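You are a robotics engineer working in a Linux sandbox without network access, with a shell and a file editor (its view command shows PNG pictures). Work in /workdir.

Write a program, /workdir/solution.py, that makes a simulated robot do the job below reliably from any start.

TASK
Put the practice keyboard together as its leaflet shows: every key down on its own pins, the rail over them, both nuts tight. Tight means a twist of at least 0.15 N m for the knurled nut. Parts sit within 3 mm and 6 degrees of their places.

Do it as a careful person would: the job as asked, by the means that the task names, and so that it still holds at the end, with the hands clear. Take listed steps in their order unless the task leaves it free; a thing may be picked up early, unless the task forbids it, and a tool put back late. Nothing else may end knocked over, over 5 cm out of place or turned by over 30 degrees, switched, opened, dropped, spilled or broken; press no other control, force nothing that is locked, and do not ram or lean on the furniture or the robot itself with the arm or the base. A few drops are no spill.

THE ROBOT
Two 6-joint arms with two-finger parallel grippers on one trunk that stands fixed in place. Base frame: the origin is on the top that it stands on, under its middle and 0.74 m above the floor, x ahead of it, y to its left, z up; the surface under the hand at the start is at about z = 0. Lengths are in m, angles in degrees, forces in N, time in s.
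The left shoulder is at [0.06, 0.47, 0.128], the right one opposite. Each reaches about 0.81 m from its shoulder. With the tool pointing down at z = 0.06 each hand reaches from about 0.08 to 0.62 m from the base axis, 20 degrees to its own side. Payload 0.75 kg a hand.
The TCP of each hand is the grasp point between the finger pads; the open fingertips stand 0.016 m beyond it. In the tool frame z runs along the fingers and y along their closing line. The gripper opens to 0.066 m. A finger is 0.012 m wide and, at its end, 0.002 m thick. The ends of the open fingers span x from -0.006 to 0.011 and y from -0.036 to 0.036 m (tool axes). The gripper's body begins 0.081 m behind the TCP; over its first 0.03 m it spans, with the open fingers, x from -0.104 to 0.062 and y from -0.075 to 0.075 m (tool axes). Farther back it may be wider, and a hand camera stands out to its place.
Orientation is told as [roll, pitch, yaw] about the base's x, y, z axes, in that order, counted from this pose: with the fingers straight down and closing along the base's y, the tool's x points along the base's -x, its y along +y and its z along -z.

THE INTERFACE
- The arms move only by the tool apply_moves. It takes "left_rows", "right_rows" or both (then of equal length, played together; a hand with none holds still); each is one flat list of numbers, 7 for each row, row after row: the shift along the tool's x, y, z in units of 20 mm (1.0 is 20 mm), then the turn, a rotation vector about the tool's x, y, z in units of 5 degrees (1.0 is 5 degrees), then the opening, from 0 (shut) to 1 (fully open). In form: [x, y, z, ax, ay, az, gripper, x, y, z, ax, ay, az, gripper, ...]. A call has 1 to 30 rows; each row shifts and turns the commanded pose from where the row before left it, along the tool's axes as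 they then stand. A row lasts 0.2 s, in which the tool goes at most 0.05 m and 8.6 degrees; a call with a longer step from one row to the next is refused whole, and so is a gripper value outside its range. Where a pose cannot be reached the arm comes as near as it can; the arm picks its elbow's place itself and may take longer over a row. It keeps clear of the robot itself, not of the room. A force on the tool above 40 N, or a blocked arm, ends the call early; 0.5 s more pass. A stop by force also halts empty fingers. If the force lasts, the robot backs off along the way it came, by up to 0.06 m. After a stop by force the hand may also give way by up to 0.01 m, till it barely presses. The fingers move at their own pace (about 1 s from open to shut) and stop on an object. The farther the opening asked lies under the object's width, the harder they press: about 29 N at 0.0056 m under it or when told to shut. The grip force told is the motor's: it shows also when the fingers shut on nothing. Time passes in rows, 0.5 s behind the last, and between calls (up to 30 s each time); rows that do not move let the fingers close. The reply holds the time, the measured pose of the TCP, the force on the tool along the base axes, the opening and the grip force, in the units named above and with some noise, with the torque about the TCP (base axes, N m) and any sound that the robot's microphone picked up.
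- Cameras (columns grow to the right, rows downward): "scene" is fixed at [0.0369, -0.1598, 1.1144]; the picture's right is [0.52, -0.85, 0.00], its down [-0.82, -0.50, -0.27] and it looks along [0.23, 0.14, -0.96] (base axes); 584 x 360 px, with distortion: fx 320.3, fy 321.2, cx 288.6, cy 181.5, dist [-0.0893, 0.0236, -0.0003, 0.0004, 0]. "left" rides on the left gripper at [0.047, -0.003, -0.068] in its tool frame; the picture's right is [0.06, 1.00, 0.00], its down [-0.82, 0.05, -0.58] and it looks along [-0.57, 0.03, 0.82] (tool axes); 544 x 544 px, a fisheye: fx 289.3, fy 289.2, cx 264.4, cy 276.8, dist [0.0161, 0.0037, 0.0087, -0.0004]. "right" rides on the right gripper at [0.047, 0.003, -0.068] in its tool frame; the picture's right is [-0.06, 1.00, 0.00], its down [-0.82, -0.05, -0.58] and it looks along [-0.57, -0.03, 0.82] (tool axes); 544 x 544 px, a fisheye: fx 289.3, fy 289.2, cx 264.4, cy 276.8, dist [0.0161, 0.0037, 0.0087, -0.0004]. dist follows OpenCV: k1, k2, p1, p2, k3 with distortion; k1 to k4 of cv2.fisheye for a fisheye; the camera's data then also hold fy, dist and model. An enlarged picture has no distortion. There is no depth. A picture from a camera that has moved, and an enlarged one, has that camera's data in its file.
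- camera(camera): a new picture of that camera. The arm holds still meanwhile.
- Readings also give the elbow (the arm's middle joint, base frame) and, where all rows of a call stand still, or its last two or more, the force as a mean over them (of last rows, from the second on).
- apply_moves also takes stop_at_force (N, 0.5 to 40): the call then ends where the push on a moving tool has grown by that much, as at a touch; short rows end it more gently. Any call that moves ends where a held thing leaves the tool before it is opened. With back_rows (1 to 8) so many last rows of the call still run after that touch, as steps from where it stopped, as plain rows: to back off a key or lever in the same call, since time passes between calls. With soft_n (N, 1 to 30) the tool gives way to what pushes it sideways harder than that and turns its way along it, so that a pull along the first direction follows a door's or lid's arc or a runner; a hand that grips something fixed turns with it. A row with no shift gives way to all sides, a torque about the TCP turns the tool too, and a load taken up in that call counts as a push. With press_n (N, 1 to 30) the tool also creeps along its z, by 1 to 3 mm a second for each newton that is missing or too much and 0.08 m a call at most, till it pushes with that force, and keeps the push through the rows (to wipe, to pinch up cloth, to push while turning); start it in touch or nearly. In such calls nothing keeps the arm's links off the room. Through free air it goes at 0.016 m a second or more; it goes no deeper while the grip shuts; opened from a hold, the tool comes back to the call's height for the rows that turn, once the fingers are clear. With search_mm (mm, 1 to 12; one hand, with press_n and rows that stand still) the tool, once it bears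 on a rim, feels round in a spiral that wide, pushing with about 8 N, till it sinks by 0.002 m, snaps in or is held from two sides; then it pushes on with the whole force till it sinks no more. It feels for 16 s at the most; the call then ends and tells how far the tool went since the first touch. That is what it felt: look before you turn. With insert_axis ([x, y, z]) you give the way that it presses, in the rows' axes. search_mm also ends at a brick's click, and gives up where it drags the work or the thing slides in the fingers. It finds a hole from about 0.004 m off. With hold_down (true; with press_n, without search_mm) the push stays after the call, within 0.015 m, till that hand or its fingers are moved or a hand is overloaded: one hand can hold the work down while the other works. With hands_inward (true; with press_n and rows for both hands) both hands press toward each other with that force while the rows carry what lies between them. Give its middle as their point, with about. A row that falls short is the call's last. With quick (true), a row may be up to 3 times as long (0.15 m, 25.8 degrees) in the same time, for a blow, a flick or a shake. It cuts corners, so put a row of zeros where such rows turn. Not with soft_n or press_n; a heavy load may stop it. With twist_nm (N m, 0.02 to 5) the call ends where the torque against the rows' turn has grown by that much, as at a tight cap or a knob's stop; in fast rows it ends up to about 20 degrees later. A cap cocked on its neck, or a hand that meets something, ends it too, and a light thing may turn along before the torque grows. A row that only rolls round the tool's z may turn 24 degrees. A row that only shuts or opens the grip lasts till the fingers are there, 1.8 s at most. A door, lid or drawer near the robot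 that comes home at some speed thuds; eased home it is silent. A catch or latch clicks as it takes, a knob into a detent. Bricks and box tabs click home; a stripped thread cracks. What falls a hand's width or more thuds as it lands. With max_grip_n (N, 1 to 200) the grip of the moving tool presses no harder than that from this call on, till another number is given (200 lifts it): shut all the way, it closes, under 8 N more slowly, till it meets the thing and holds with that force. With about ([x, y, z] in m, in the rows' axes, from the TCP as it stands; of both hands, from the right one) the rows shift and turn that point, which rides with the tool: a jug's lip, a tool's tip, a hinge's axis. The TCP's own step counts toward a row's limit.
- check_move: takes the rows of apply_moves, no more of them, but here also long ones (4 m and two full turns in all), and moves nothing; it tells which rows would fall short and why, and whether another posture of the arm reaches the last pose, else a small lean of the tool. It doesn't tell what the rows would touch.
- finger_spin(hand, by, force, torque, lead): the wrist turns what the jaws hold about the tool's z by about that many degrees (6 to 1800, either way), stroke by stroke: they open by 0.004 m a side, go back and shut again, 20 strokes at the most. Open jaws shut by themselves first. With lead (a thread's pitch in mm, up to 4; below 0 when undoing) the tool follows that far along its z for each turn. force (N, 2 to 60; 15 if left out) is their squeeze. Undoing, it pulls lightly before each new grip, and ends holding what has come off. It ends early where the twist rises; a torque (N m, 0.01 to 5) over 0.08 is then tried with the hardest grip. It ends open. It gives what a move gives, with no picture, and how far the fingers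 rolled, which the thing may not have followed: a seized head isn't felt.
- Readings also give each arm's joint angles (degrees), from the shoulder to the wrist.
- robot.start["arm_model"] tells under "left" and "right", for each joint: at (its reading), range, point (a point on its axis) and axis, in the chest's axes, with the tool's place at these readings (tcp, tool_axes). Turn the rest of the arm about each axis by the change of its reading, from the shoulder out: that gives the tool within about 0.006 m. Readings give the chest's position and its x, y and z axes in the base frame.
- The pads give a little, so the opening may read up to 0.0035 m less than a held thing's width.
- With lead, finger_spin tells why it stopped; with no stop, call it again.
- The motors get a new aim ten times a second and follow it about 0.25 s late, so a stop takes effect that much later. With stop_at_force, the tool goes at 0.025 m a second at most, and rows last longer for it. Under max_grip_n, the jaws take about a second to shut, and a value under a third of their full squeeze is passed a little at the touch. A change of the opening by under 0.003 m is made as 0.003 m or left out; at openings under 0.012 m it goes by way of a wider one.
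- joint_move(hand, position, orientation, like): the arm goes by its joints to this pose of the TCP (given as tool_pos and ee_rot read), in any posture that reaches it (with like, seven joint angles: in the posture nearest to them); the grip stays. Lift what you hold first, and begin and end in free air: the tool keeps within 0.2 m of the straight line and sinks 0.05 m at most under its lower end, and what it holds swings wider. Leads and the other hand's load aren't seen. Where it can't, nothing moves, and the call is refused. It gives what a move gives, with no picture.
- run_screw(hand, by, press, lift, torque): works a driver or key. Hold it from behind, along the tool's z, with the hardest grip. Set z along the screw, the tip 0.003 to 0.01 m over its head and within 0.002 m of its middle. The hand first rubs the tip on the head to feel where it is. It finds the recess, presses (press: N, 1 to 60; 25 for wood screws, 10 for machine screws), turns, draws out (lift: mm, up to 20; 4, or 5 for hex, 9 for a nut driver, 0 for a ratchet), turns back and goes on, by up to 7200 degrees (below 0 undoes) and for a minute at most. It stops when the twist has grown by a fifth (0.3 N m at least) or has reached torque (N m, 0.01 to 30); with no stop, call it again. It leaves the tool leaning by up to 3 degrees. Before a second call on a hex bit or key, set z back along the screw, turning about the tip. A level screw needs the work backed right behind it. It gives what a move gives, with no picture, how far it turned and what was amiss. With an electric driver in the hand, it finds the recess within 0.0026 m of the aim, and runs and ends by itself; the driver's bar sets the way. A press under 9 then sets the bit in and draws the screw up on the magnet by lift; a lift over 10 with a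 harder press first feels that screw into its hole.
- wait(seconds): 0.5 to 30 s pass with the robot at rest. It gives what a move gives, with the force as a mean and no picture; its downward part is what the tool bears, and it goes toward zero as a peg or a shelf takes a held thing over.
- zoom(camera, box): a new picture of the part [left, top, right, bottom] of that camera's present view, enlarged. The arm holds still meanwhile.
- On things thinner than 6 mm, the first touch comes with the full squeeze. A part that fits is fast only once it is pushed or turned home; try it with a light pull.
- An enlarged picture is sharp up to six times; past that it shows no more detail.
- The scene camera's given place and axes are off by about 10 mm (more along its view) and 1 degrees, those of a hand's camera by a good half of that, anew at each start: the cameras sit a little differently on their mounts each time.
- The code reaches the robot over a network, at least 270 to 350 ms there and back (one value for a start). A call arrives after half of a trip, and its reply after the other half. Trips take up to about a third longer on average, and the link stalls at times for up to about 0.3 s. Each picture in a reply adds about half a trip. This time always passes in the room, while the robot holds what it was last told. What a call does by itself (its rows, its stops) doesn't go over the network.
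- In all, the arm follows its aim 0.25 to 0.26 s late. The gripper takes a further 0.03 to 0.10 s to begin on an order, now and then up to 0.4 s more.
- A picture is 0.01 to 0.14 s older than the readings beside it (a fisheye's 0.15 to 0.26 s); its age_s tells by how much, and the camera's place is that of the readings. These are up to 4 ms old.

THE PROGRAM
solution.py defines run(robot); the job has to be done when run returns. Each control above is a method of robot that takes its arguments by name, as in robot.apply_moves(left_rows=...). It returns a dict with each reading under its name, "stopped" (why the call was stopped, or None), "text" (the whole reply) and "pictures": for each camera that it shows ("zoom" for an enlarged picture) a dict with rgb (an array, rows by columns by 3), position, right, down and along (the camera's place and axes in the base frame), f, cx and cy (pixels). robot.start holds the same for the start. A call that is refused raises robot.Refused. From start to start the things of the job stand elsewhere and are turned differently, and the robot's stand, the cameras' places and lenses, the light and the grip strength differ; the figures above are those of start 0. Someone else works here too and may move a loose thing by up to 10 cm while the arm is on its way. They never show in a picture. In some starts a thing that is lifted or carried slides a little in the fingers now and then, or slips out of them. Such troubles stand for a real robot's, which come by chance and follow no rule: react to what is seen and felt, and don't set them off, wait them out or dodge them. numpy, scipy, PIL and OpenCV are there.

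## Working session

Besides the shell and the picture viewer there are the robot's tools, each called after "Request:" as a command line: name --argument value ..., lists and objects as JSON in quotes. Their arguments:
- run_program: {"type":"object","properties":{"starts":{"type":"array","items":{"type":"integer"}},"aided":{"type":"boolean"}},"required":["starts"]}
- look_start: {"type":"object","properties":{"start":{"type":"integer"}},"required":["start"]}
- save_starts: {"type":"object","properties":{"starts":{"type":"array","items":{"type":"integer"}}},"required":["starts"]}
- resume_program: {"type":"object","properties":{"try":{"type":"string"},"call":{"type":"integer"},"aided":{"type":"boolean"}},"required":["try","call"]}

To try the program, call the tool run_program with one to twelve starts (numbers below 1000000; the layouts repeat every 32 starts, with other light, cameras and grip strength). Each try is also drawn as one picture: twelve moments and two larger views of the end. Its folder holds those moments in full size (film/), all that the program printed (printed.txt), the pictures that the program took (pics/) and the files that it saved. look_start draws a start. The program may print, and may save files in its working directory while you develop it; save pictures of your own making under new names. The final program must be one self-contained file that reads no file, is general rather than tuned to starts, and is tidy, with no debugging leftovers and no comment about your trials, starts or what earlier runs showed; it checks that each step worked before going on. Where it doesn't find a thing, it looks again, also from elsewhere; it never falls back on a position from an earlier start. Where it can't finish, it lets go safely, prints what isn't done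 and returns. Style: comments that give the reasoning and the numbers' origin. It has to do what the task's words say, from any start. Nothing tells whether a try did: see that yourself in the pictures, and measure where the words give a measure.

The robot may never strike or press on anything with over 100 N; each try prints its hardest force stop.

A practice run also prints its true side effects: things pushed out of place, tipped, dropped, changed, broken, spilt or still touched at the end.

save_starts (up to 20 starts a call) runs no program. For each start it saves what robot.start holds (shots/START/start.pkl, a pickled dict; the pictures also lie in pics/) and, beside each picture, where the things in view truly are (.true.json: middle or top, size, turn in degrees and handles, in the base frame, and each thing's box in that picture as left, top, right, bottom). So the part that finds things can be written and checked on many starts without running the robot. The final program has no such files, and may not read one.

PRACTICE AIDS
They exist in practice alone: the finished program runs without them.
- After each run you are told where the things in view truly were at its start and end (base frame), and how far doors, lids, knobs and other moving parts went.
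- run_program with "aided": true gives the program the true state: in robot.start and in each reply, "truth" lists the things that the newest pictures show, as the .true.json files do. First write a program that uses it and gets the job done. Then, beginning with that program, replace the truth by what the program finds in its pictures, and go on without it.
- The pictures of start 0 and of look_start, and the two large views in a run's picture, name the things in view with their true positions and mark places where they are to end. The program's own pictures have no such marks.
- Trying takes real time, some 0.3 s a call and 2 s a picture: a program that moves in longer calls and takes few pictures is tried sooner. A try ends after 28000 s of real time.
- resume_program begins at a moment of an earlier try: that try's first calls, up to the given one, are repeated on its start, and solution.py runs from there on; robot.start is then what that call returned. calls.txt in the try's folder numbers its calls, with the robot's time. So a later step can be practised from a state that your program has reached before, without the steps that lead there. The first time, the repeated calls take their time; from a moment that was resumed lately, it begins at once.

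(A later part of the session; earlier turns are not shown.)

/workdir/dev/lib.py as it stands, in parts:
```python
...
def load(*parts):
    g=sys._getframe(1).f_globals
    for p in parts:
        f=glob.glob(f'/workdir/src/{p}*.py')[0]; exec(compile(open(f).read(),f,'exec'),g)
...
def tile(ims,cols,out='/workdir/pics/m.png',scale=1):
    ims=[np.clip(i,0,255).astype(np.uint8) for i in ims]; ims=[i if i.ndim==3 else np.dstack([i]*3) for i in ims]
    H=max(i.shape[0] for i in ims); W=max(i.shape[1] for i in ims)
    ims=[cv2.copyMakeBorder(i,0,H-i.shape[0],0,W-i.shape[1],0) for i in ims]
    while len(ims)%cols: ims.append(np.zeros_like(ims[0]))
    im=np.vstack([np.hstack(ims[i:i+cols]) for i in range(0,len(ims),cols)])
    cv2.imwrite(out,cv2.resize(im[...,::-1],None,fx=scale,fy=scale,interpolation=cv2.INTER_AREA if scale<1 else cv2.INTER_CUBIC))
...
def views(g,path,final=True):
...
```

```bash
cd /workdir; cat src/5_cal.py src/6_room.py src/7_plan.py
```

```text
# ---------------------------------------------------------------- calibration

# Standard deviations of Arm.errors, after the sizes that the robot's description gives for them.
ERROR_SPREAD = np.array([2, 0.5, 0.5, 3, 3, 3, 6, 6, 6, 0.7, 0.7, 0.7, 1, 1, 1])


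def calibrate(sightings, bed):
    """Sets the arms' errors so that all sightings agree on one level bed, and returns its pose.

    A sighting is a view, the bed's pose in that camera's frame, and that pose's information matrix.
    """
    arms = list(dict.fromkeys(view.arm for view, _, _ in sightings))
    floor = np.diag(np.square([0.3, 0.3, 0.3, 0.15, 0.15, 0.15]))    # what the joint model leaves over
    weights = [np.linalg.cholesky(np.linalg.inv(np.linalg.inv(H) + floor)).T for _, _, H in sightings]

    def misfit(x):
        errors = dict(zip(arms, x[3:].reshape(-1, 15)))
        rows = [W @ gap(view.arm.true_camera(view.q, errors[view.arm]) @ seen, flat(*x[:3]))
                for (view, seen, _), W in zip(sightings, weights)]
        # A sighting that is far off counts less and less, as it is likely a wrong fit.
        rows = [row / (1 + row @ row / 25)**0.25 for row in rows]
        return np.concatenate(rows + [e / ERROR_SPREAD for e in errors.values()])

    x = least_squares(misfit, np.concatenate([bed[:2, 3], [yaw_of(bed)]] + [arm.errors for arm in arms])).x
    for arm, errors in zip(arms, x[3:].reshape(-1, 15)):
        arm.errors = errors
    return flat(*x[:3])


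# ---------------------------------------------------------------- where the hands may go

# The hand's outline in the tool's frame, measured in the other hand's pictures: the fingers' cross-sections as
# (z, x from, x to, thickness), then corners of the fingers' rail, the camera, the bracket behind, and the wrist.
FINGER = [(16, -6, 6, 2), (8, -6, 8, 5.5), (0, -8, 10, 9), (-10, -10, 14, 13), (-20, -13, 18, 17), (-30, -17, 21, 20),
          (-40, -22, 24, 22), (-55, -30, 30, 22)]
BODY = np.array([(x, y, z) for xs, half, zs in (((-25, 25), 76, (-75, -103)), ((62,), 22, (-66, -95)),
                                                ((-118, -60), 30, (-94, -140)), ((-40, 40), 40, (-225,)))
                 for x in xs for y in np.linspace(-half, half, 5) for z in zs])
CARD_LEAN, CARD_TOP = 0.3, 340.     # the leaflets lean back by 20 degrees; 0.3 leaves a reserve


def hand_points(opening):
    return np.r_[BODY, [(x, s * (opening / 2 + y), z) for z, *xs, thick in FINGER
                        for x in xs for y in (0, thick) for s in (-1, 1)]]


def reachable(arm, T):
    """Within the joints' ranges, and with the elbow bent enough to leave room for lag and corrections."""
    q = arm.joints_for(T)
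    return (q > [-170, -95, 30, -100, 15, -170]).all() and (q < [170, 66, 170, 100, 121, 170]).all()


def card_feet(views):
    """Points along the lower edges of the standing leaflets: the near side of any wide pale area."""
    pale = (1 - materials(mosaic(views, 0))['not pale'] > 0.5).astype(np.uint8)
    pale[:int(380 / CELL)] = 0
    pale[-1] = 1
    outlines = cv2.findContours(cv2.morphologyEx(pale, cv2.MORPH_CLOSE, np.ones((3, 3))), cv2.RETR_EXTERNAL,
                                cv2.CHAIN_APPROX_SIMPLE)[0]
    wide = cv2.morphologyEx(cv2.fillPoly(pale, outlines, 1), cv2.MORPH_OPEN, np.ones((31, 31)))
    feet = GRID[wide.argmax(0), np.arange(wide.shape[1])][wide.any(0)]
    return feet[feet[:, 0] < 620][::3]


def clearance(points, feet):
    """The least distance of these points from the leaflets and from the robot's mast."""
    mast = np.hypot(points[:, 0], points[:, 1]) - np.where(points[:, 2] < 90, 50, 30)
    ahead = feet[:, 0] + CARD_LEAN * points[:, 2:] - points[:, :1]
    cards = np.hypot(np.maximum(ahead, 0), points[:, 1:2] - feet[:, 1])[points[:, 2] < CARD_TOP]
    return min(mast.min(), cards.min(initial=np.inf))


def bed_viewpoints(arm, bed, feet, count):
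    """Joint angles that look at the bed and, taken together, tell the most about the arm's errors."""
    random, poses, jacobians = np.random.default_rng(0), [], []
    for _ in range(3000):
        place = bed[:3, 3] + random.uniform((-220, -450, 190), (120, 450, 380))
        x, y, z = bed[:3, 3] - place
        T = tool_pose(place, np.arctan2(y, x) / RAD, -np.arctan2(np.hypot(x, y), -z) / RAD)
        T = T @ turn('z', random.uniform(-180, 180)) @ turn('y', 10) @ shift(*-MOUNT[arm.side][:3, 3])
        if np.hypot(x, y) < -1.2 * z and reachable(arm, T) and reachable(arm, T @ shift(z=15)) and T[2, 3] > 140 \
                and clearance(moved(T, hand_points(WIDE)), feet) > 50:
            q = arm.joints_for(T)
            seen = inv(arm.true_camera(q, arm.errors)) @ bed
            J = np.array([gap(bed, arm.true_camera(q, arm.errors + e) @ seen) for e in np.diag(ERROR_SPREAD)]).T
            # A fit is good to about 0.5 mm and 0.2 degrees from 250 mm away, and worse from farther.
            noise = np.repeat([0.5, 0.2], 3) * (np.linalg.norm([x, y, z]) / 250)**1.5
            jacobians.append(np.c_[J, 50 * np.eye(6)[:, [0, 1, 5]]] / noise[:, None])
            poses.append(q)
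            if len(poses) == 100:
                break
    information, chosen = np.eye(18), []
    for _ in range(min(count, len(poses))):
        best = np.argmax([np.linalg.slogdet(information + J.T @ J)[1] for J in jacobians])
        J = jacobians.pop(best)
        information += J.T @ J
        chosen.append(poses.pop(best))
    return sorted(chosen, key=lambda q: q[5])



# ---------------------------------------------------------------- planning

CARRY = 100.        # height of a carried part's underside: 25 above the studs
LAY_BY = 3.         # the cost of laying a part down on the way; a grasp that leans by 20 degrees costs 1
TIP = 16.           # the fingertips stand this far beyond the TCP


class Part:
    def __init__(self, kind, pose):
        self.kind, self.shape, self.pose = kind, SHAPES[kind], pose
        self.seat = None        # its pose in the bed's frame once it is in place


class Grasp:
    """A way to hold a part. Only a fine one shows the camera enough, and leaves room, to fit the part to the bed."""

    def __init__(self, y, tips, width, yaw, pitch, roll, fine, cost):
        self.pose = tool_pose((0, y, tips), yaw, pitch, roll) @ shift(z=-TIP)
        self.width, self.fine = width, fine
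        self.cost = cost + (pitch / 20)**2 + (roll / 10)**2
        self.outline = hand_points(width + 14)


def grasps(kind):
    """All grasps for a kind of part, from places along it given as (y, height of the fingertips, width, cost)."""
    if kind == 'nut':
        return [Grasp(0, 4, 25, yaw, pitch, 0, pitch == 0, 0) for yaw in range(0, 360, 30) for pitch in (0, -20, 20)]
    if kind == 'rail':
        places = [(0, 3.5, 22, 0)] + [(y, 3.5, 22, abs(y) / 15) for y in (-90, -60, -30, 30, 60, 90)]
    elif kind == 'sharp':
        places = [(-20, 20, 10, 0), (-45, 18, 10, 4), (15, 8, 11.5, 1), (45, 8, 11.5, 2)]
    else:
        # Beside the F and the high C there is no gap for a finger, so they are held higher up.
        width = TAIL_WIDTH[kind]
        places = [(-18, 11 if kind in ('green', 'pink') else 8, width, 0), (-48, 8, width, 2), (20, 8, width, 1),
                  (50, 8, width, 3)]
    return sorted((Grasp(y, tips, width, yaw, pitch, roll, cost == 0 and roll == 0 and abs(pitch) <= 20,
                         cost + 0.3 * (yaw < 0))
                   for y, tips, width, cost in places for yaw in (90, -90)
                   for pitch in (0, -10, 10, -20, 20, -30, 30, -40, 40) for roll in (0, -12, 12, -24, 24)),
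                  key=lambda grasp: grasp.cost)


GRASPS = {kind: grasps(kind) for kind in SHAPES}


def raised(T, height=CARRY + 25):
    """The tool's pose lifted to where it, and what it holds, passes over everything but the leaflets."""
    return shift(z=max(0, height - T[2, 3])) @ T


class Table:
    """What stands where, and which moves that allows."""

    def __init__(self, arms):
        self.arms, self.parts = arms, []
        self.bed, self.feet = None, None

    def scene(self, without=None):
        return [(BED, self.bed)] + [(part.shape, part.pose) for part in self.parts if part is not without]

    def room(self, points, without):
        """How far each point is from the nearest thing."""
        return np.min([shape.distance(moved(inv(T), points)) for shape, T in self.scene(without)], axis=0)

    def effort(self, arm, part, pose, grasp, on_bed=False):
        """The cost of having the hand on a part at that pose: tight room and a stretched arm count. inf: can't."""
        T = pose @ grasp.pose
        stretch = np.linalg.norm(moved(raised(T), [0, 0, -HAND]) - SHOULDER[arm.side])
        if stretch > 600 or not (reachable(arm, T) and reachable(arm, raised(T))):
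            return np.inf
        points = moved(T, grasp.outline)
        room = clearance(points, self.feet) - 10
        if not on_bed:
            room = min(room, self.room(points[points[:, 2] < STUD_TOP + 10], part).min())
        return np.inf if room < 1.5 else max(0, stretch - 570) / 15 + max(0, 7 - room)**2 / 8

    def free_places(self, part):
        """Poses on the table near the middle where a part could lie well clear of everything else."""
        x, y, yaw = np.random.default_rng(0).uniform((60, -330, 0), (520, 330, 360), (6000, 3)).T
        poses = np.array([flat(*place) for place in zip(x, y, yaw)])
        low, high = part.shape.bounds
        spine = np.array([((low[0] + high[0]) / 2, y, 5) for y in np.linspace(low[1], high[1], 12)])
        points = np.array([moved(T, spine) for T in poses])
        room = self.room(points, part).min(1) - (high[0] - low[0]) / 2
        return [(T, max(0, 22 - r) / 6) for T, P, r in zip(poses, points, room)
                if r > 10 and clearance(P, self.feet) > 25]

    def next_move(self, part, seats):
        """Cost, arm, grasp, seat and lay-by for a part's next move.

        It goes to one of the seats, or else to a place on the table from where a better grasp can get it there.
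        """
        def options(pose, seat=None):
            return [(grasp.cost + self.effort(arm, part, pose, grasp, seat is not None), arm, grasp, seat)
                    for arm in self.arms for grasp in GRASPS[part.kind] if grasp.fine or seat is None]

        def ranked(found):
            return sorted((option for option in found if option[0] < np.inf), key=lambda option: option[0])

        def cheapest(choices, pose, limit):
            best = np.inf, None, None, None
            for cost, arm, grasp, seat in choices:
                if cost >= min(limit, best[0]):
                    break
                cost += self.effort(arm, part, pose, grasp)
                if cost < min(limit, best[0]):
                    best = cost, arm, grasp, seat
            return best

        takes = ranked(options(part.pose))[:60]
        puts = ranked(option for seat in seats for option in options(self.bed @ seat, seat))
        best = *cheapest(puts, part.pose, np.inf), None
        if takes and puts and best[0] > LAY_BY:
            # Where one lay-by won't do, any place that a plain grasp reaches is a start.
            plain = [(3 * LAY_BY + puts[0][0], arm, grasp, None) for arm in self.arms for grasp in GRASPS[part.kind][:2]]
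            for pose, cost in self.free_places(part):
                cost += LAY_BY
                cost += min(cheapest(puts, pose, best[0] - cost - takes[0][0])[0],
                            cheapest(plain, pose, best[0] - cost - takes[0][0])[0] + abs(pose[1, 3]) / 100)
                first, arm, grasp, _ = cheapest(takes, pose, best[0] - cost)
                if first + cost < best[0]:
                    best = first + cost, arm, grasp, None, pose
        return best
```

```bash
cd /workdir; cat src/8_job.py; cat dev/x1.py; cat dev/m2.py
```

```text
# ---------------------------------------------------------------- handling

class Trouble(Exception):
    """A step didn't work; the part in question has to be looked for and taken up anew."""


def levelled(T, z=0.):
    return flat(*T[:2, 3], yaw_of(T), z)


class Job(Table):

    def travel(self, arm, T, load=np.zeros((0, 3))):
        """Up, across and down to T. Where the straight way passes a leaflet or the mast, it bends round them."""
        def inward(U):
            return shift(np.clip(U[0, 3], 240, 300) - U[0, 3]) @ U

        def room(path):
            return min(clearance(moved(arm.true_tool(q, arm.errors), outline), self.feet) for q in path)

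        outline = np.r_[hand_points(arm.opening), load]
        start, end = raised(arm.tool), raised(T)
        ways = []
        for stops in ([], [inward(end)], [inward(start)], [inward(start), inward(end)]):
            path = [arm.q]
            for U in [start, *stops, end]:
                if reachable(arm, U):
                    path += arm.line(path[-1], U)
            ways.append((min(room(path), 30) - 2 * len(stops), path[1:]))
        if not arm.go(T, 20, max(ways, key=lambda way: way[0])[1]):
            raise Trouble('the arm was stopped: ' + arm.reply['stopped'])

    def park(self, arm):
        self.travel(arm, tool_pose((280, 470 * SIGN[arm.side], 200)))

    def sight(self, view, part, spread, along=None):
        """Corrects the pose of a lying part from a picture."""
        T, quality, _ = fit([view], part.shape, levelled(part.pose), (spread, spread if along is None else along, 1, 0.4, 0.4, spread / 2),
                            self.scene(part), np.geomspace(1.5 * spread, 1.2, 4))
        print('  sight', view.n, '%.2f' % quality, gap(part.pose, T))  # DBG
        view.log['fits'].append((part.kind, T))  # DBG
        if quality < (0.2 if part.kind == 'nut' else 0.4):
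            raise Trouble('not where it was')
        part.pose = T

    def in_hand(self, view, part, held, pivots=(0,)):
        """The part's pose in the tool's frame. It may have slid along the pads or pivoted between them."""
        spread = {'nut': (1.5, 1.5, 1.5, 1, 1, 0.1), 'rail': (1, 0.3, 0.7, 3, 0.5, 0.5)}.get(part.kind, (1, 3, 2, 3, 0.5, 0.5))
        fits = [fit([view], part.shape, view.tool @ turn('y', pivot) @ held, spread, self.scene(part), (6, 2.5, 1.2))
                for pivot in pivots]
        part.pose, quality, _ = max(fits, key=lambda found: found[1])
        print('  held', view.n, '%.2f' % quality, gap(view.tool @ held, part.pose))  # DBG
        view.log['fits'].append((part.kind, part.pose))  # DBG
        return inv(view.tool) @ part.pose, quality

    def sight_bed(self, view, guess, spread):
        """The pose of the bed with all that is in place on it, as this picture shows it."""
        shape = Shape(BED.parts + [piece for part in self.parts if part.seat is not None
                                   for piece in part.shape.parts_at(part.seat)], step=4)
        T, quality, _ = fit([view], shape, guess, spread * np.array([1, 1, 0.6, 0.12, 0.12, 0.25]),
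                            [(part.shape, part.pose) for part in self.parts if part.seat is None], (4, 2, 1.2))
        print('  bed', view.n, '%.2f' % quality, gap(self.bed, T))  # DBG
        view.log['fits'].append(('bed', T))  # DBG
        return T

    def put_bed(self, T):
        self.bed = levelled(T)
        for part in self.parts:
            if part.seat is not None:
                part.pose = self.bed @ part.seat

    def pick(self, arm, part, grasp):
        """Takes a part up and returns its pose in the tool's frame."""
        arm.opening = WIDE
        hover = shift(z=75) @ part.pose @ grasp.pose
        both_ends = part.kind == 'rail' and reachable(arm, raised(hover @ shift(40)))
        self.travel(arm, raised(hover @ shift(40)) if both_ends else hover)
        self.sight(arm.look(), part, 8)
        arm.opening = grasp.width + 14
        arm.go(shift(z=24) @ part.pose @ grasp.pose, 20)
        self.sight(arm.look(), part, 3, 0.5 if both_ends else None)
        T = part.pose @ grasp.pose
        arm.settle(shift(z=20) @ T, 3)
        arm.go(T, 7)
        print('  down', gap(part.pose, arm.tool @ inv(grasp.pose)))  # DBG
        held = inv(arm.tool) @ part.pose
        arm.grip(0)
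        print('  width', arm.width, grasp.width)  # DBG
        arm.go(shift(z=45) @ arm.tool, 15)
        held, quality = self.in_hand(arm.look(), part, shift(y=inv(grasp.pose)[1, 3] - held[1, 3]) @ held, (0, -10, 10))
        print('  vs grasp', gap(inv(grasp.pose), held))  # DBG
        return held

    def release(self, arm, grasp, room):
        arm.grip(grasp.width + 2 * room)
        arm.go(shift(z=50) @ arm.tool, 15)

    def lay_down(self, arm, part, grasp, held, pose):
        self.travel(arm, shift(z=20) @ pose @ inv(held), moved(held, part.shape.points[::10]))
        held, quality = self.in_hand(arm.look(), part, held)
        arm.go(pose @ inv(held), 7)
        part.pose = levelled(arm.tool @ held)
        self.release(arm, grasp, 5)

    def fit_on(self, arm, part, grasp, held, seat):
        """Lowers a held part over its pins or studs."""
        def above(height):
            return bed @ shift(z=height) @ aim @ inv(held)

        def look(pivots=(0,)):
            nonlocal held, bed
            view = arm.look()
            held, quality = self.in_hand(view, part, held, pivots)
            bed = self.sight_bed(view, bed, 2.5 if bed is self.bed else 0.8)
            print('  off', gap(bed @ aim, part.pose), arm.reply[arm.side + '_force'])  # DBG
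            return gap(bed @ aim, part.pose)

        bed = self.bed
        entry = (PIN_TOP if part.kind in NOTES + ['sharp'] else STUD_TOP) - seat[2, 3]
        aim = seat @ turn('x', 2) if part.kind == 'sharp' else seat @ turn('z', 0.25) if part.kind in NOTES else seat
        overview = bed @ shift(0, -25, 0) @ inv(bed) @ raised(above(0))
        self.travel(arm, overview if reachable(arm, overview) else raised(above(0)), moved(held, part.shape.points[::10]))
        look((0, -10, 10))
        for attempt in range(5):
            arm.go(above(entry + 7), 15, arm.line(arm.q, raised(above(0))) * (attempt == 0))
            look()
            arm.settle(above(entry + 7))
            print('  settled', gap(bed @ aim, arm.tool @ held))  # DBG
            if part.kind == 'nut':
                arm.go(above(entry - 4), 3)
                look()
                return self.screw(arm, part, grasp)
            arm.go(above(9 if part.kind in ('green', 'pink') else entry - 12), 4)
            off = look((0, -10, 10))
            if off[2] < entry - 7 and abs(off[3]) < 2.5:
                break
            print('  RETRY')  # DBG
            arm.go(shift(z=18) @ arm.tool, 8)
        if part.kind not in ('green', 'pink'):
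            arm.go(above(1), 4)
        self.release(arm, grasp, 3)
        view = arm.look()
        part.pose = self.bed @ seat
        self.put_bed(bed := self.sight_bed(view, bed, 1.5))
        T, quality, _ = fit([view], part.shape, bed @ seat, (1.5, 2, 3, 2, 1, 1), self.scene(part), (4, 2, 1.2))
        view.log['fits'].append((part.kind, T))  # DBG
        print('  SEATED', view.n, '%.2f' % quality, gap(bed @ seat, T))  # DBG
        part.seat = seat

    def screw(self, arm, part, grasp):
        for i, by in enumerate((360, 720, 1800, 1800, 1800, 1800)):
            r = arm.robot.finger_spin(hand=arm.side, by=by, force=15, torque=0.3, lead=1.0)
            arm.note(r)
            v = arm.look()
            print('  spin', by, arm.q, r['text'], [(k['centre'], k['tilt'], k['yaw']) for k in v.log['truth'] or [] if 'nut' in k['name']])
            if r['stopped']:
                break
        arm.command, arm.opening = arm.q, arm.width
        arm.go(shift(z=50) @ arm.tool, 15)
        arm.anchor()
        print('  anchored', arm.command - arm.q)
        arm.look()
        part.seat = inv(self.bed) @ part.pose

    def install(self, kind, seats):
        part = None
        for _ in range(4):
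            choices = [part] if part else [part for part in self.parts if part.kind == kind and part.seat is None]
            (_, arm, grasp, seat, lay_by), part = min(((self.next_move(part, seats), part) for part in choices),
                                                      key=lambda move: move[0][0])
            print(part.kind, arm.side, gs(grasp), 'goal' if lay_by is None else (lay_by[:2, 3], round(yaw_of(lay_by))), 't', arm.reply['t'])  # DBG
            for other in self.arms:
                if other is not arm and abs(other.tool[1, 3]) < 400:
                    self.park(other)
            self.part = part
            held = self.pick(arm, part, grasp)
            if lay_by is None:
                return self.fit_on(arm, part, grasp, held, seat)
            self.lay_down(arm, part, grasp, held, lay_by)


STEPS = ([(note, [shift(PIN_X[note], PIN_Y, KEY_SEAT)]) for note in NOTES]
         + [('sharp', [shift(x, PIN_Y, KEY_SEAT)]) for x in SHARP_X]
         + [('rail', [flat(0, STUD_Y, yaw, POST_TOP) for yaw in (90, -90)])]
         + [('nut', [flat(x, STUD_Y, yaw, POST_TOP + 12) for yaw in range(0, 360, 30)]) for x in (-STUD_X, STUD_X)])
import pickle
np.set_printoptions(precision=2,suppress=True,linewidth=200)
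LOG=[]
_view=Arm.view
def _logged(self,picture):
    v=_view(self,picture); LOG.append(dict(tag=TAG[0],side=self.side,q=v.q,pic={k:x for k,x in picture.items() if k!='rgb'},width=self.width,errors=self.errors.copy())); v.n=len(LOG)-1; v.log=LOG[-1]; v.log['fits']=[]; return v
Arm.view=_logged; TAG=['']
def true_pose(k):
    n=k['name'].split()[0]; c=np.array(k['centre'])*1000; T=flat(c[0],c[1],k['yaw'])
    if n in NOTES: return n,T@shift(PIN_X[n]-HEAD_X[n],6)
    if n=='sharp': return n,T@shift(0,-20)
    if n=='knurled': return 'nut',T
    return ('bed',T) if 'bed' in k['name'] else ('rail',T@turn('z',90))
def park(a): a.go(tool_pose([280,470*SIGN[a.side],230]))
def setup(robot,sides=('left','right')):
    A={s:Arm(robot,s) for s in SIGN}
    for a in A.values(): park(a)
    V=[]; TAG[0]='survey'
    for s in sides:
        a=A[s]
        for i,y in enumerate((560,330,100)):
            for x,pitch in ((280,10),(390,-15))[::1-2*(i%2)]:
                a.go(tool_pose([x,SIGN[s]*y,230],0,pitch)); V.append((a,a.look(),LOG[-1]['pic']))
        park(a)
    feet=card_feet([v for _,v,_ in V]); print('feet',feet[::12].tolist())
    c=max((c for _,v,_ in V for c in spot(materials(mosaic([v],15)),PATTERNS['bed'],3)[:1])); bed=flat(*c[1:]); print(c)
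    S=[]; C=[]; TAG[0]='cal'
    for s in sides[::-1]:
        a=A[s]; n=0
        for q in bed_viewpoints(a,bed,feet,9):
            if not a.go(a.true_tool(q,a.errors)): print('stopped',a.reply['stopped'])
            v=a.look(); g=bed; C.append(v)
            if n<3:
                c=spot(materials(mosaic([v],15)),PATTERNS['bed'],3)
                if c and c[0][0]>0.25: g=flat(*c[0][1:])
            U,q,H=fit([v],BED,g,(20,20,20,5,5,5),reaches=(20,10,5,2.5,1.2))
            if q>0.35: S.append((v,inv(v.pose)@U,H)); bed=calibrate(S,bed); n+=1
        park(a)
    for rep in range(2):
        S=[]
        for v in C:
            v.pose,v.tool=v.arm.true_camera(v.q,v.arm.errors),v.arm.true_tool(v.q,v.arm.errors)
            U,v.quality,H=fit([v],BED,bed,(4,4,4,1,1,1),reaches=(4,2,1.2))
            if v.quality>0.35: S.append((v,inv(v.pose)@U,H))
        bed=calibrate(S,bed)
    print('cal',len(S),np.std([gap(bed,v.arm.true_camera(v.q,v.arm.errors)@seen) for v,seen,H in S],0))
    print('bed',bed[:2,3],yaw_of(bed),[a.errors for a in A.values()])
    return A,bed,feet
def gs(g):
    R=Rotation.from_matrix((g.pose@turn('y',180))[:3,:3]).as_euler('ZYX',degrees=True); return '%d/%d/%d/%d'%(moved(g.pose,[0,0,16])[1].round(),*R.round())
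def truth_job(robot):
    A,bed,feet=setup(robot)
    job=Job(list(A.values())); job.bed,job.feet=bed,feet
    L=[true_pose(k) for k in LAYOUT(robot)]
    off=bed@inv(dict(L)['bed'])
    job.parts=[Part(n,shift(*(bed[:3,3]-dict(L)['bed'][:3,3]))@T) for n,T in L if n!='bed']
    return job
def LAYOUT(robot):
    out=list(robot.start['truth'])
    for l in LOG:
        for k in l['truth']:
            if not any(o['name']==k['name'] and np.linalg.norm(np.array(o['centre'])-k['centre'])<0.003 for o in out) and 'knurled' in k['name']: out.append(k)
    return out
import builtins,traceback
def print(*a):
    with open('log.txt','a') as f: builtins.print(*a,file=f)
def run(robot):
    try: main(robot)
    except Exception: builtins.print(traceback.format_exc()[-700:])
    finally: pickle.dump(LOG,open('log.pkl','wb'))
def _look(self):
    r=self.robot.camera(camera=self.side); v=self.view(r['pictures'][self.side]); v.log['truth']=r.get('truth'); return v
Arm.look=_look
def tr(r,*names): return [(k['name'][:7],k['centre'],k['tilt'],k['yaw']) for k in r.get('truth') or [] if any(n in k['name'] for n in names)]
def rub(arm,above,entry,deep,press=4):
    def here(): return moved(inv(above.seat),(arm.tool@above.held)[:3,3])
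    centre,level,turns=above.offset[:2],entry,0
    for n in range(14):
        r=1.2+0.8*(turns+np.arange(1,13)/12); a=np.arange(1,13)*np.pi/6
        h=max(min(here()[2],entry)-press,0)
        arm.follow([arm.joints_for(above(h,*(centre+p))) for p in r[:,None]*np.c_[np.cos(a),np.sin(a)]],False)
        print('   rub',n,turns,here(),arm.reply[arm.side+'_force'],tr(arm.reply,'rail' if deep>10 else 'nut'))
        turns+=1
        if here()[2]<level-2.5: centre,level,turns=here()[:2],here()[2],0
        if here()[2]<entry-deep: return True
        if turns>6: break
    return False
def builtin(arm,above,entry,deep):
    def here(): return moved(inv(above.seat),(arm.tool@above.held)[:3,3])
    for n in range(3):
        r=arm.robot.apply_moves(**{arm.side+'_rows':[0,0,0,0,0,0,0]*3},press_n=8,search_mm=5); arm.note(r); arm.command=arm.q; arm.adrift=True
        print('   search',n,here(),r['t'],r['stopped'],[l for l in r['text'].split('\n') if not l.startswith(('left_','right_','t:','chest'))],tr(r,'rail' if deep>10 else 'nut'))
        if here()[2]<entry-deep: return True
    return False
def fit_on(self,arm,part,grasp,held,seat):
    rng=np.random.default_rng(int(abs(self.bed[0,3]*1000)))
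    def above(h,x=0,y=0):
        above.seat=bed@shift(*seat[:3,3]); above.held=held
        return above.seat@flat(x,y,above.offset[2],h)@shift(*-seat[:3,3])@seat@inv(held)
    def look(pivots=(0,)):
        nonlocal held,bed
        view=arm.look(); held,quality=self.in_hand(view,part,held,pivots); bed=self.sight_bed(view,bed,2.5 if bed is self.bed else 0.8)
        print('  off',gap(bed@seat,part.pose),tr(view.log,'rail','bed') if part.kind=='rail' else tr(view.log,'nut','bed'))
    bed=self.bed; entry=STUD_TOP-seat[2,3]; above.offset=np.zeros(3); deep=17 if part.kind=='rail' else 4
    overview=bed@shift(0,-25,0)@inv(bed)@raised(above(0))
    self.travel(arm,overview if reachable(arm,overview) else raised(above(0)),moved(held,part.shape.points[::10]))
    look((0,-10,10))
    N=5 if part.kind=='rail' else 1
    for n in range(N+2):
        above.offset=rng.uniform(-1,1,3)*[2.5,1.5,0.3]*(0<n<N-1 and part.kind=='rail')
        arm.go(above(entry+6,*above.offset[:2]),15,arm.line(arm.q,raised(above(0)))*(n==0)); look()
        arm.settle(above(entry+5,*above.offset[:2]))
        arm.go(above(entry-6,*above.offset[:2]),3,free=False)
        t0=arm.reply['t']; print(' TRY',n,above.offset,moved(inv(above.seat),(arm.tool@held)[:3,3]))
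        ok=(builtin if VARIANT[0] else rub)(arm,above,entry,deep)
        print(' RESULT',part.kind,VARIANT[0],n,ok,round(arm.reply['t']-t0,1))
        if ok and not VARIANT[0]: arm.go(shift(z=(bed@seat@inv(held))[2,3]-arm.tool[2,3]+(0 if part.kind=='rail' else 4))@arm.tool,4,free=False)
        look((0,-5,5))
        if ok and n>=N-1: break
        arm.go(shift(z=above(entry+12)[2,3]-arm.tool[2,3])@arm.tool,4,free=False)
        if arm.adrift: arm.anchor()
        look((0,-5,5))
    else: raise RuntimeError('never on')
    self.release(arm,grasp,5)
    if arm.adrift: arm.anchor()
    part.pose=self.bed@seat; part.seat=seat
    self.put_bed(self.sight_bed(arm.look(),bed,2.5))
    if part.kind=='nut': screw(self,arm,part)
def screw(self,arm,part):
    stud=lambda: shift(*moved(self.bed,part.seat[:3,3]))
    best=[]
    for pitch in (0,10,-10,20,-20):
        g=Grasp(0,4,25,0,pitch,0,True,0); run=[]
        for yaw in range(720,0,-10):
            T=stud()@turn('z',yaw)@g.pose
            run=run+[turn('z',yaw)@g.pose] if reachable(arm,T) and reachable(arm,shift(z=30)@T) and clearance(moved(T,g.outline),self.feet)>10 and abs(arm.joints_for(T)[5])<160 else []
            if len(run)>len(best)+3*(pitch!=0): best=run
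    print(' strokes of',len(best)*10-10)
    def state(tag): print('  ',tag,arm.reply['t'],'q6 %.1f cmd %.1f'%(arm.q[5],arm.command[5]),'w %.1f'%arm.width,arm.reply[arm.side+'_grasp_force'],'tz',arm.reply[arm.side+'_ft_torque'][2],arm.reply['stopped'],gap(stud(),shift(*moved(arm.tool,[0,0,16])))[:3],tr(arm.reply,'nut','bed'))
    arm.opening=37
    self.travel(arm,shift(z=25)@stud()@best[0])
    for n in range(12):
        self.put_bed(self.sight_bed(arm.look(),self.bed,2.5))
        arm.settle(shift(z=3)@stud()@best[0],1.5)
        arm.grip(0,max_grip_n=(6,10,15)[VARIANT[1]]); state('gripped')
        ok=arm.follow([arm.joints_for(shift(z=1)@stud()@g) for g in best[::2]],False,twist_nm=0.1); state('stroke %d'%n)
        if not ok: break
        arm.grip(37)
        arm.follow([arm.joints_for(shift(z=3)@stud()@g) for g in best[::-2]+best[:1]])
    arm.grip(37); arm.go(shift(z=25)@arm.tool); arm.anchor()
    self.travel(arm,shift(z=25)@stud()@best[0])
    self.put_bed(self.sight_bed(arm.look(),self.bed,4))
    arm.settle(shift(z=1)@stud()@best[0],1.5)
    arm.grip(0,max_grip_n=200); state('gripped hard')
    if part.seat[0,3]<0:
        for i in range(12):
            arm.play([arm.command+[0,0,0,0,0,2]]); state('step')
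            if abs(arm.reply[arm.side+'_ft_torque'][2])>0.6: break
    else:
        ok=arm.play([arm.command+[0,0,0,0,0,1.5*i] for i in range(1,30)],twist_nm=0.25); state('final')
    arm.grip(37); state('open'); arm.go(shift(z=50)@arm.tool); arm.anchor(); v=arm.look(); self.put_bed(self.sight_bed(v,self.bed,4))
Job.fit_on=fit_on; VARIANT=[0,0]
def main(robot):
    job=truth_job(robot); x=int(round(robot.start['truth'][0]['centre'][1]*1000)); VARIANT[:]=x%2,x//2%3; print('VARIANT',VARIANT)
    for kind,seats in STEPS[13:]:
        TAG[0]=kind
        if kind=='nut' and not any(p.kind=='nut' and p.seat is None for p in job.parts):
            a=job.arms[1]; job.park(job.arms[0])
            for y in (-150,-350,-520):
                job.travel(a,tool_pose((400,y,230),0,-15)); v=a.look()
                for k in v.log['truth']:
                    if 'knurled' in k['name'] and k['centre'][2]<0.02 and not any(p.kind=='nut' and p.seat is None for p in job.parts): job.parts.append(Part(*true_pose(k)))
            if not any(p.kind=='nut' and p.seat is None for p in job.parts): break
        for rep in range(3):
            try: job.install(kind,seats); break
            except Trouble as e:
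                print('TROUBLE',e); a=min(job.arms,key=lambda a:np.linalg.norm(a.tool[:2,3]-job.part.pose[:2,3]))
                a.opening=WIDE; a.go(raised(a.tool)); v=a.look()
                c=[true_pose(k)[1] for k in v.log['truth'] if k['name'].split()[0]==kind or kind in k['name']]
                job.part.pose=min(c,key=lambda T:np.linalg.norm(T[:2,3]-job.part.pose[:2,3]))
    for a in job.arms: job.park(a)
```

```bash
cd /workdir; cat dev/d6.py; echo ------; cat dev/d7.py; echo -----; cat dev/lib.py; echo ------; cat dev/show.py; echo -----; cat dev/lay.py; echo ----; cat dev/q1.py; ls runs
```

```text
import sys; sys.path.insert(0,'dev')
from lib import *
from lay import layout
load(1,2,3,4,5,6,7)
D=pickle.load(open('dev/mos.pkl','rb'))
for r,m in list(D.items())[int(sys.argv[1])::2]:
    s=int(r.split('start')[1]); L=[true_pose(globals(),k) for k in layout(s%32)]
    A,V=views(globals(),'runs/'+r); V=V[:12]; t0=time.time(); o=r+' '
    bed=matches(m,BED)[0][1]; scene=[(BED,bed)]; erase(m,scene)
    for fam,kinds,n,step in (('white',NOTES,8,4),('sharp',['sharp'],5,4),('rail',['rail'],1,4),('nut',['nut'],2,360)):
        sh=SHAPES[kinds[len(kinds)>1]]; R=[]
        for c,T in matches(m,sh,count=n+6,step=step):
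            W=best_views(V,sh,T,2); T,q,_=fit(W,sh,T,(6,8,1.5,.5,.5,3),scene,(10,5,2.5,1.2))
            row=[(T,q,0)]
            if fam=='white':
                row=[]
                for k in kinds:
                    U,q,_=fit(W[:1],SHAPES[k],T,(3,3,1.5,.5,.5,1.5),scene,(6,2.5,1.2)); row.append((U,q,np.mean([dot_likeness(w,k,U) for w in W[:1]])))
            R.append((c,row))
        slots=range(8) if fam=='white' else [0]*n
        G=np.array([[row[j][1]+row[j][2] for j in slots] for c,row in R]); I,J=linear_sum_assignment(-G)
        res=[]
        for i,j in zip(I,J):
            U,q,d=R[i][1][slots[j]]; k=kinds[slots[j]]; scene.append((SHAPES[k],U))
            e=min((np.hypot(*(T[:2,3]-U[:2,3])) for nn,T in L if nn==k),default=0); res.append((q,d,e,k,*U[:2,3]))
        erase(m,scene); rest=[G[i].max() for i in range(len(R)) if i not in I]
        o+=f"| {fam} q>={min(x[0] for x in res):.2f} "+(f"d>={min(x[1] for x in res):.2f} margin {min(G[i,j]-np.delete(G[i],j).max() for i,j in zip(I,J)):.2f} " if fam=='white' else '')+f"rest {max(rest,default=0):.2f} "+' '.join('!%s@%d,%d'%x[3:] for x in res if x[2]>15)
    print(o,'%.0fs'%(time.time()-t0),flush=True)
------
import sys; sys.path.insert(0,'dev')
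from lib import *
from lay import layout
load(1,2,3,4,5,6,7)
D=pickle.load(open('dev/mos.pkl','rb')); ims=[]
for r in ('014_start5','014_start6','015_start2'):
    m=D[r].copy(); im=cv2.resize((m*[150,100,58]).clip(0,255).astype(np.uint8),None,fx=2,fy=2,interpolation=cv2.INTER_CUBIC)
    bed=matches(m,BED)[0][1]; erase(m,[(BED,bed)])
    for i,(c,T) in enumerate(matches(m,SHAPES['orange'],count=14)):
        p=[tuple(map(int,(moved(T,[0,y,0])[:2]-GRID[0,0])[::-1])) for y in (-111,99)]
        cv2.line(im,*p,(0,0,255) if i<8 else (255,0,0),1); cv2.circle(im,p[0],4,(0,0,255)); print('%.2f'%c,end=' ')
    print(); ims.append(im[::-1,::-1][100:720])
tile(ims,1)
-----
import glob,pickle,numpy as np,cv2,sys,json,time
def load(*parts):
    g=sys._getframe(1).f_globals
    for p in parts:
        f=glob.glob(f'/workdir/src/{p}*.py')[0]; exec(compile(open(f).read(),f,'exec'),g)
np.set_printoptions(precision=2,suppress=True,linewidth=200)
def tile(ims,cols,out='/workdir/pics/m.png',scale=1):
    ims=[np.clip(i,0,255).astype(np.uint8) for i in ims]; ims=[i if i.ndim==3 else np.dstack([i]*3) for i in ims]
    H=max(i.shape[0] for i in ims); W=max(i.shape[1] for i in ims)
    ims=[cv2.copyMakeBorder(i,0,H-i.shape[0],0,W-i.shape[1],0) for i in ims]
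    while len(ims)%cols: ims.append(np.zeros_like(ims[0]))
    im=np.vstack([np.hstack(ims[i:i+cols]) for i in range(0,len(ims),cols)])
    cv2.imwrite(out,cv2.resize(im[...,::-1],None,fx=scale,fy=scale,interpolation=cv2.INTER_AREA if scale<1 else cv2.INTER_CUBIC))
class Fake:
    def __init__(s,n): s.start=pickle.load(open(f'/workdir/shots/{n%32}/start.pkl','rb'))
def overlay(g,view,shape,T,others=(),scale=1.5,reach=1.2):
    im=cv2.resize(view.rgb,None,fx=scale,fy=scale,interpolation=cv2.INTER_CUBIC).clip(0,255).astype(np.uint8)
    e=g['find_edges'](view,shape,T,list(others),reach)
    if e is None: return im
    P,u,n,sc,off,score=e; w=(score*np.exp(-0.5*(off/np.hypot(0.24*sc,0.6)[:,None])**2)).sum(1)
    for p,k in zip(u,w): cv2.circle(im,tuple(map(int,(p+0.5)*scale)),1,(0,255,255) if k>0.3 else (255,0,255),-1)
    return im
def views(g,path,final=True):
    st=int(path.split('start')[1].split('/')[0]); log=pickle.load(open(path+'/log.pkl','rb')); out=[]
    A={s:g['Arm'](Fake(st),s) for s in ('left','right')}
    log=[l for l in log if 'pic' in l]
    files=[f for f in sorted(glob.glob(path+'/pics/*.png'),key=lambda f:int(f.split('/')[-1].split('_')[0])) if '/000_' not in f and 'scene' not in f]
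    for l,f in zip(log,files):
        if 'rgb' not in l['pic']: l['pic']['rgb']=cv2.imread(f)[...,::-1]
    for s,a in A.items():
        L=[l for l in log if l['side']==s]
        if L: a.errors=L[-1]['errors']
    for l in log:
        a=A[l['side']]; e=a.errors if final else l['errors']
        v=g['View'](l['pic'],a.true_camera(l['q'],e),a.true_tool(l['q'],e),l['width']); v.arm=a; v.q=l['q']; v.tag=l['tag']; v.n=len(out); v.log=l; out.append(v)
    return A,out
def refine(g,make,p0,step,cases,spread=(2,3,3,2,1,1),rounds=3):
    """joint fit of shape parameters and poses; cases = [[view,T,others]]"""
    p=np.array(p0,float); fit,fe,moved,nudge=g['fit'],g['find_edges'],g['moved'],g['nudge']
    for r in range(rounds):
        sh=make(p); Hs=np.diag(1/np.square(np.array(step,float)*6)); b=np.zeros(len(p)); Q=[]
        alt=[make(p+d) for d in np.eye(len(p))*1e-3]
        for c in cases:
            v,T,oth=c; T,q,_=fit(v,sh,T,spread,oth,(3,1.5,1.2)); c[1]=T; Q.append(q)
            e=fe(v,sh,T,oth,2.5 if r==0 else 1.5)
            if e is None: continue
            P,u,n,sc,off,score=e
            idx=[np.flatnonzero((sh.points==x).all(1))[0] for x in P]
            ac=lambda U,X:((v.project(moved(U,X))-u)*n).sum(1)
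            J=np.stack([ac(T@nudge(d),P)/0.02 for d in 0.02*np.eye(6)],1)
            K=np.stack([ac(T,a.points[idx])/1e-3 if len(a.points)==len(sh.points) else 0*sc for a in alt],1)
            sg=np.hypot((1.5 if r==0 else 0.7 if r<rounds-1 else 0.4)*sc,0.6); vote=score*np.exp(-0.5*(off/sg[:,None])**2); f=vote.sum(1); w=f/(f+.15)/np.hypot(0.25*sc,0.6)**2/6; m=(vote*off).sum(1)/(f+1e-9)
            A=J.T@(J*w[:,None])+np.diag(1/np.square(np.array(spread,float))); B=J.T@(K*w[:,None])
            Hs+=K.T@(K*w[:,None])-B.T@np.linalg.solve(A,B); b+=K.T@(w*m)-B.T@np.linalg.solve(A,J.T@(w*m))
        p+=np.linalg.solve(Hs,b); print('q %.2f'%np.mean(Q),p)
    print('sd',np.sqrt(np.diag(np.linalg.inv(Hs)))); return p
def true_pose(g,k):
    n=k['name'].split()[0]; c=np.array(k['centre'])*1000; T=g['flat'](c[0],c[1],k['yaw'])
    if n in g['NOTES']: return n,T@g['shift'](g['PIN_X'][n]-g['HEAD_X'][n],6)
    if n=='sharp': return n,T@g['shift'](0,-20)
    if n=='knurled': return 'nut',T
    if 'bed' in k['name']: return 'bed',T
    if 'rail' in k['name']: return 'rail',T@g['turn']('z',90)
    return None,T
------
import sys; sys.path.insert(0,'dev')
from lib import *
load(1,2,3,4,5,6,7)
run=glob.glob(f'runs/{sys.argv[1]}')[0]; cols=int(sys.argv[2]); sc=float(sys.argv[3])
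A,V=views(globals(),run,final=False); ims=[]
for n in map(int,sys.argv[4:]):
    v=V[n]; im=cv2.resize(v.rgb,None,fx=sc,fy=sc,interpolation=cv2.INTER_CUBIC).clip(0,255).astype(np.uint8)
    F=[(BED if k=='bed' else SHAPES[k],T) for k,T in v.log['fits']]
    for i,(sh,T) in enumerate(F):
        e=find_edges(v,sh,T,[f for f in F if f[0] is not sh],1.2)
        if e is None: continue
        P,u,nn,s,off,score=e; w=(score*np.exp(-0.5*(off/np.hypot(0.24*s,0.6)[:,None])**2)).sum(1)
        for p,k in zip(u,w): cv2.circle(im,tuple(map(int,(p+0.5)*sc)),1,(0,255,255) if k>0.3 else (255,0,255),-1)
    cv2.putText(im,f'{n} {v.tag} {v.arm.side}',(3,16),0,0.6,(255,255,0),2); ims.append(im)
tile(ims,cols)
-----
import json,glob,numpy as np,cv2,pickle
def layout(s):
    out=[]
    for f in sorted(glob.glob(f'/workdir/shots/{s}/pics/*.true.json')):
        for k in json.load(open(f))['things']:
            if not any(o['name']==k['name'] and np.linalg.norm(np.array(o['centre'])-k['centre'])<0.003 for o in out): out.append(k)
    return out
if __name__=='__main__':
  col={'red':(0,0,255),'orange':(0,140,255),'yellow':(0,220,220),'green':(0,200,0),'teal':(180,180,0),'blue':(255,80,0),'purple':(200,0,150),'pink':(200,150,255)}
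  for page in range(2):
    tiles=[]
    for s in range(page*16,page*16+16):
        sc=0.36; im=np.full((int(720*sc),int(1350*sc),3),255,np.uint8)
        px=lambda p:(int((600-p[1])*sc),int((700-p[0])*sc))
        for y in (470,-470): cv2.circle(im,px((60,y)),int(575*sc),(200,200,200)); cv2.circle(im,px((60,y)),int(100*sc),(100,100,100))
        cv2.circle(im,px((0,0)),int(50*sc),(100,100,100))
        for k in layout(s):
            c=np.array(k['centre'][:2])*1000; w,l=np.array(k['size'][:2])*500; a=np.radians(k['yaw']); R=np.array([[np.cos(a),-np.sin(a)],[np.sin(a),np.cos(a)]])
            P=np.array([[-w,-l],[w,-l],[w,l],[-w,l]])@R.T+c
            cv2.polylines(im,[np.array([px(p) for p in P])],True,col.get(k['name'].split()[0],(0,0,0)),1)
            if 'key' in k['name'] and 'rail' not in k['name']: cv2.circle(im,px(c+R@[0,-l*0.85]),3,col.get(k['name'].split()[0],(0,0,0)),-1)
        cv2.putText(im,str(s),(3,14),0,0.5,(0,0,0)); im[-1]=0; im[:,-1]=0; tiles.append(im)
    cv2.imwrite(f'pics/lay{page}.png',np.vstack([np.hstack(tiles[i:i+4]) for i in range(0,16,4)]))
  print(set(k['name'] for s in range(32) for k in layout(s)))
----
import sys; sys.path.insert(0,'dev')
from lib import *
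from lay import layout
load(1,2,3,4,5,6,7)
def true_pose(k):
    n=k['name'].split()[0]; c=np.array(k['centre'])*1000; T=flat(c[0],c[1],k['yaw'])
    if n in NOTES: return n,T@shift(PIN_X[n]-HEAD_X[n],6)
    if n=='sharp': return n,T@shift(0,-20)
    if n=='knurled': return 'nut',T
    return ('bed',T) if 'bed' in k['name'] else ('rail',T@turn('z',90))
def gs(g):
    R=Rotation.from_matrix((g.pose@turn('y',180))[:3,:3]).as_euler('ZYX',degrees=True); return '%d/%d/%d/%d'%(moved(g.pose,[0,0,16])[1].round(),*R.round())
for s in map(int,sys.argv[1:]):
    t=Table([Arm(Fake(s),x) for x in SIGN])
    for k in layout(s):
        n,T=true_pose(k)
        if n=='bed': t.bed=T
        else: t.parts.append(Part(n,T))
    t.feet=np.array([(max(490,t.bed[0,3]+150),y) for y in np.arange(-190,200,6)+t.bed[1,3]])
    goals=[(n,shift(PIN_X[n],PIN_Y,KEY_SEAT)) for n in NOTES]+[('sharp',shift(x,PIN_Y,KEY_SEAT)) for x in SHARP_X]+[('rail',flat(0,STUD_Y,90,POST_TOP))]
    out=[]; t0=time.time()
    for kind,seat in goals:
        goal=t.bed@seat
        p=min((p for p in t.parts if p.kind==kind and p.seat is None),key=lambda p:np.linalg.norm(p.pose[:2,3]-goal[:2,3]))
        o=kind[:3]+':'
        for i in range(5):
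            m=t.next_move(p,goal)
            if m is None: o+='FAIL'; break
            arm,g,p.pose=m; o+=arm.side[0].upper()+(gs(g) if g.cost>0 else '')
            if p.pose is goal: break
            o+='>(%d,%d,%d)'%(*p.pose[:2,3],yaw_of(p.pose))
        p.seat=seat; p.pose=goal; out.append(o)
    print(s,'%.0fs'%(time.time()-t0),' '.join(out))
003_start2
004_start0
005_start0
006_start0
007_start0
008_start3
009_start11
009_start15
009_start2
009_start28
009_start29
009_start6
010_start0
010_start11
011_start0
011_start11
012_start3
013_start0
013_start2
014_start0
014_start1
014_start12
014_start3
014_start5
014_start6
014_start7
014_start9
015_start1
015_start11
015_start12
015_start13
015_start14
015_start16
015_start18
015_start2
015_start28
015_start3
015_start4
015_start8
```

View /workdir/start0/pics/000_scene.png

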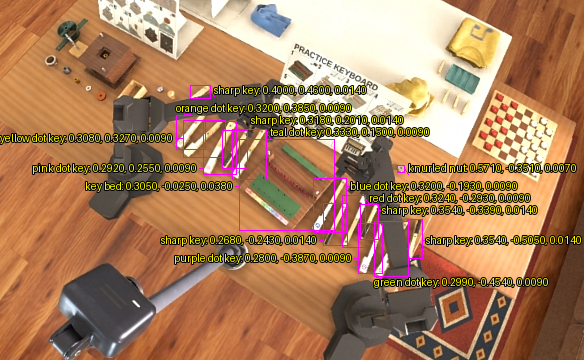

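```bash
cd /workdir; python3 dev/d7.py; cp pics/m.png pics/m1.png; python3 - <<'E'
import sys; sys.path.insert(0,'dev')
from lib import *
load(1,2,3,4,5,6,7)
ims=[]
for r,n in (('015_start2',37),('015_start3',52),('014_start12',48)):
    A,V=views(globals(),'runs/'+r); ims.append(V[n].rgb)
tile(ims,3)
E
grep -n "def materials" -A22 dev/4_map_old.py
```

```text
0.85 0.85 0.83 0.78 0.74 0.74 0.70 0.67 0.66 0.65 0.64 0.62 0.62 0.61 
0.87 0.85 0.85 0.77 0.77 0.76 0.73 0.70 0.66 0.63 0.62 0.59 0.57 0.55 
0.89 0.85 0.79 0.76 0.74 0.74 0.74 0.70 0.68 0.66 0.64 0.62 0.61 0.56 
38:def materials(image):
39-    """How much each cell looks like each material, from 0 to 1. The limits lie halfway between the COLOURs."""
40-    red, green, blue = np.log(image + 0.02).transpose(2, 0, 1)
41-
42-    def over(value, limit, soft):
43-        return 0.5 + 0.5 * np.tanh((value - limit) / soft)
44-
45-    light = over(green - red, 0.14, 0.06) * over(green, 0.1, 0.12)
46-    pale = over(blue - red, 0.5, 0.15)
47-    dark = over(-green, 0.35, 0.2) * over(blue - red, 0.3, 0.15)
48-    white = light * over(blue - green, 0.3, 0.12)
49-    felt, cloth = over(green - red, 0.6, 0.15), over(red - green, 0.25, 0.15)
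50-    return {'light': light, 'white': white, 'wood': light - white, 'dark': dark, 'felt': felt, 'cloth': cloth,
51-            'steel': pale * (1 - dark) * (1 - felt), 'not light': 1 - light, 'not dark': 1 - dark,
52-            'not felt': 1 - felt, 'not pale': 1 - pale, 'not white': 1 - white}
53-
54-
55-def patch(xs, y0, y1):
56-    return np.array([(x, y) for x in xs for y in np.linspace(y0, y1, 7)])
57-
58-
59-def ring(radius):
60-    a = np.arange(12) * np.pi / 6
```

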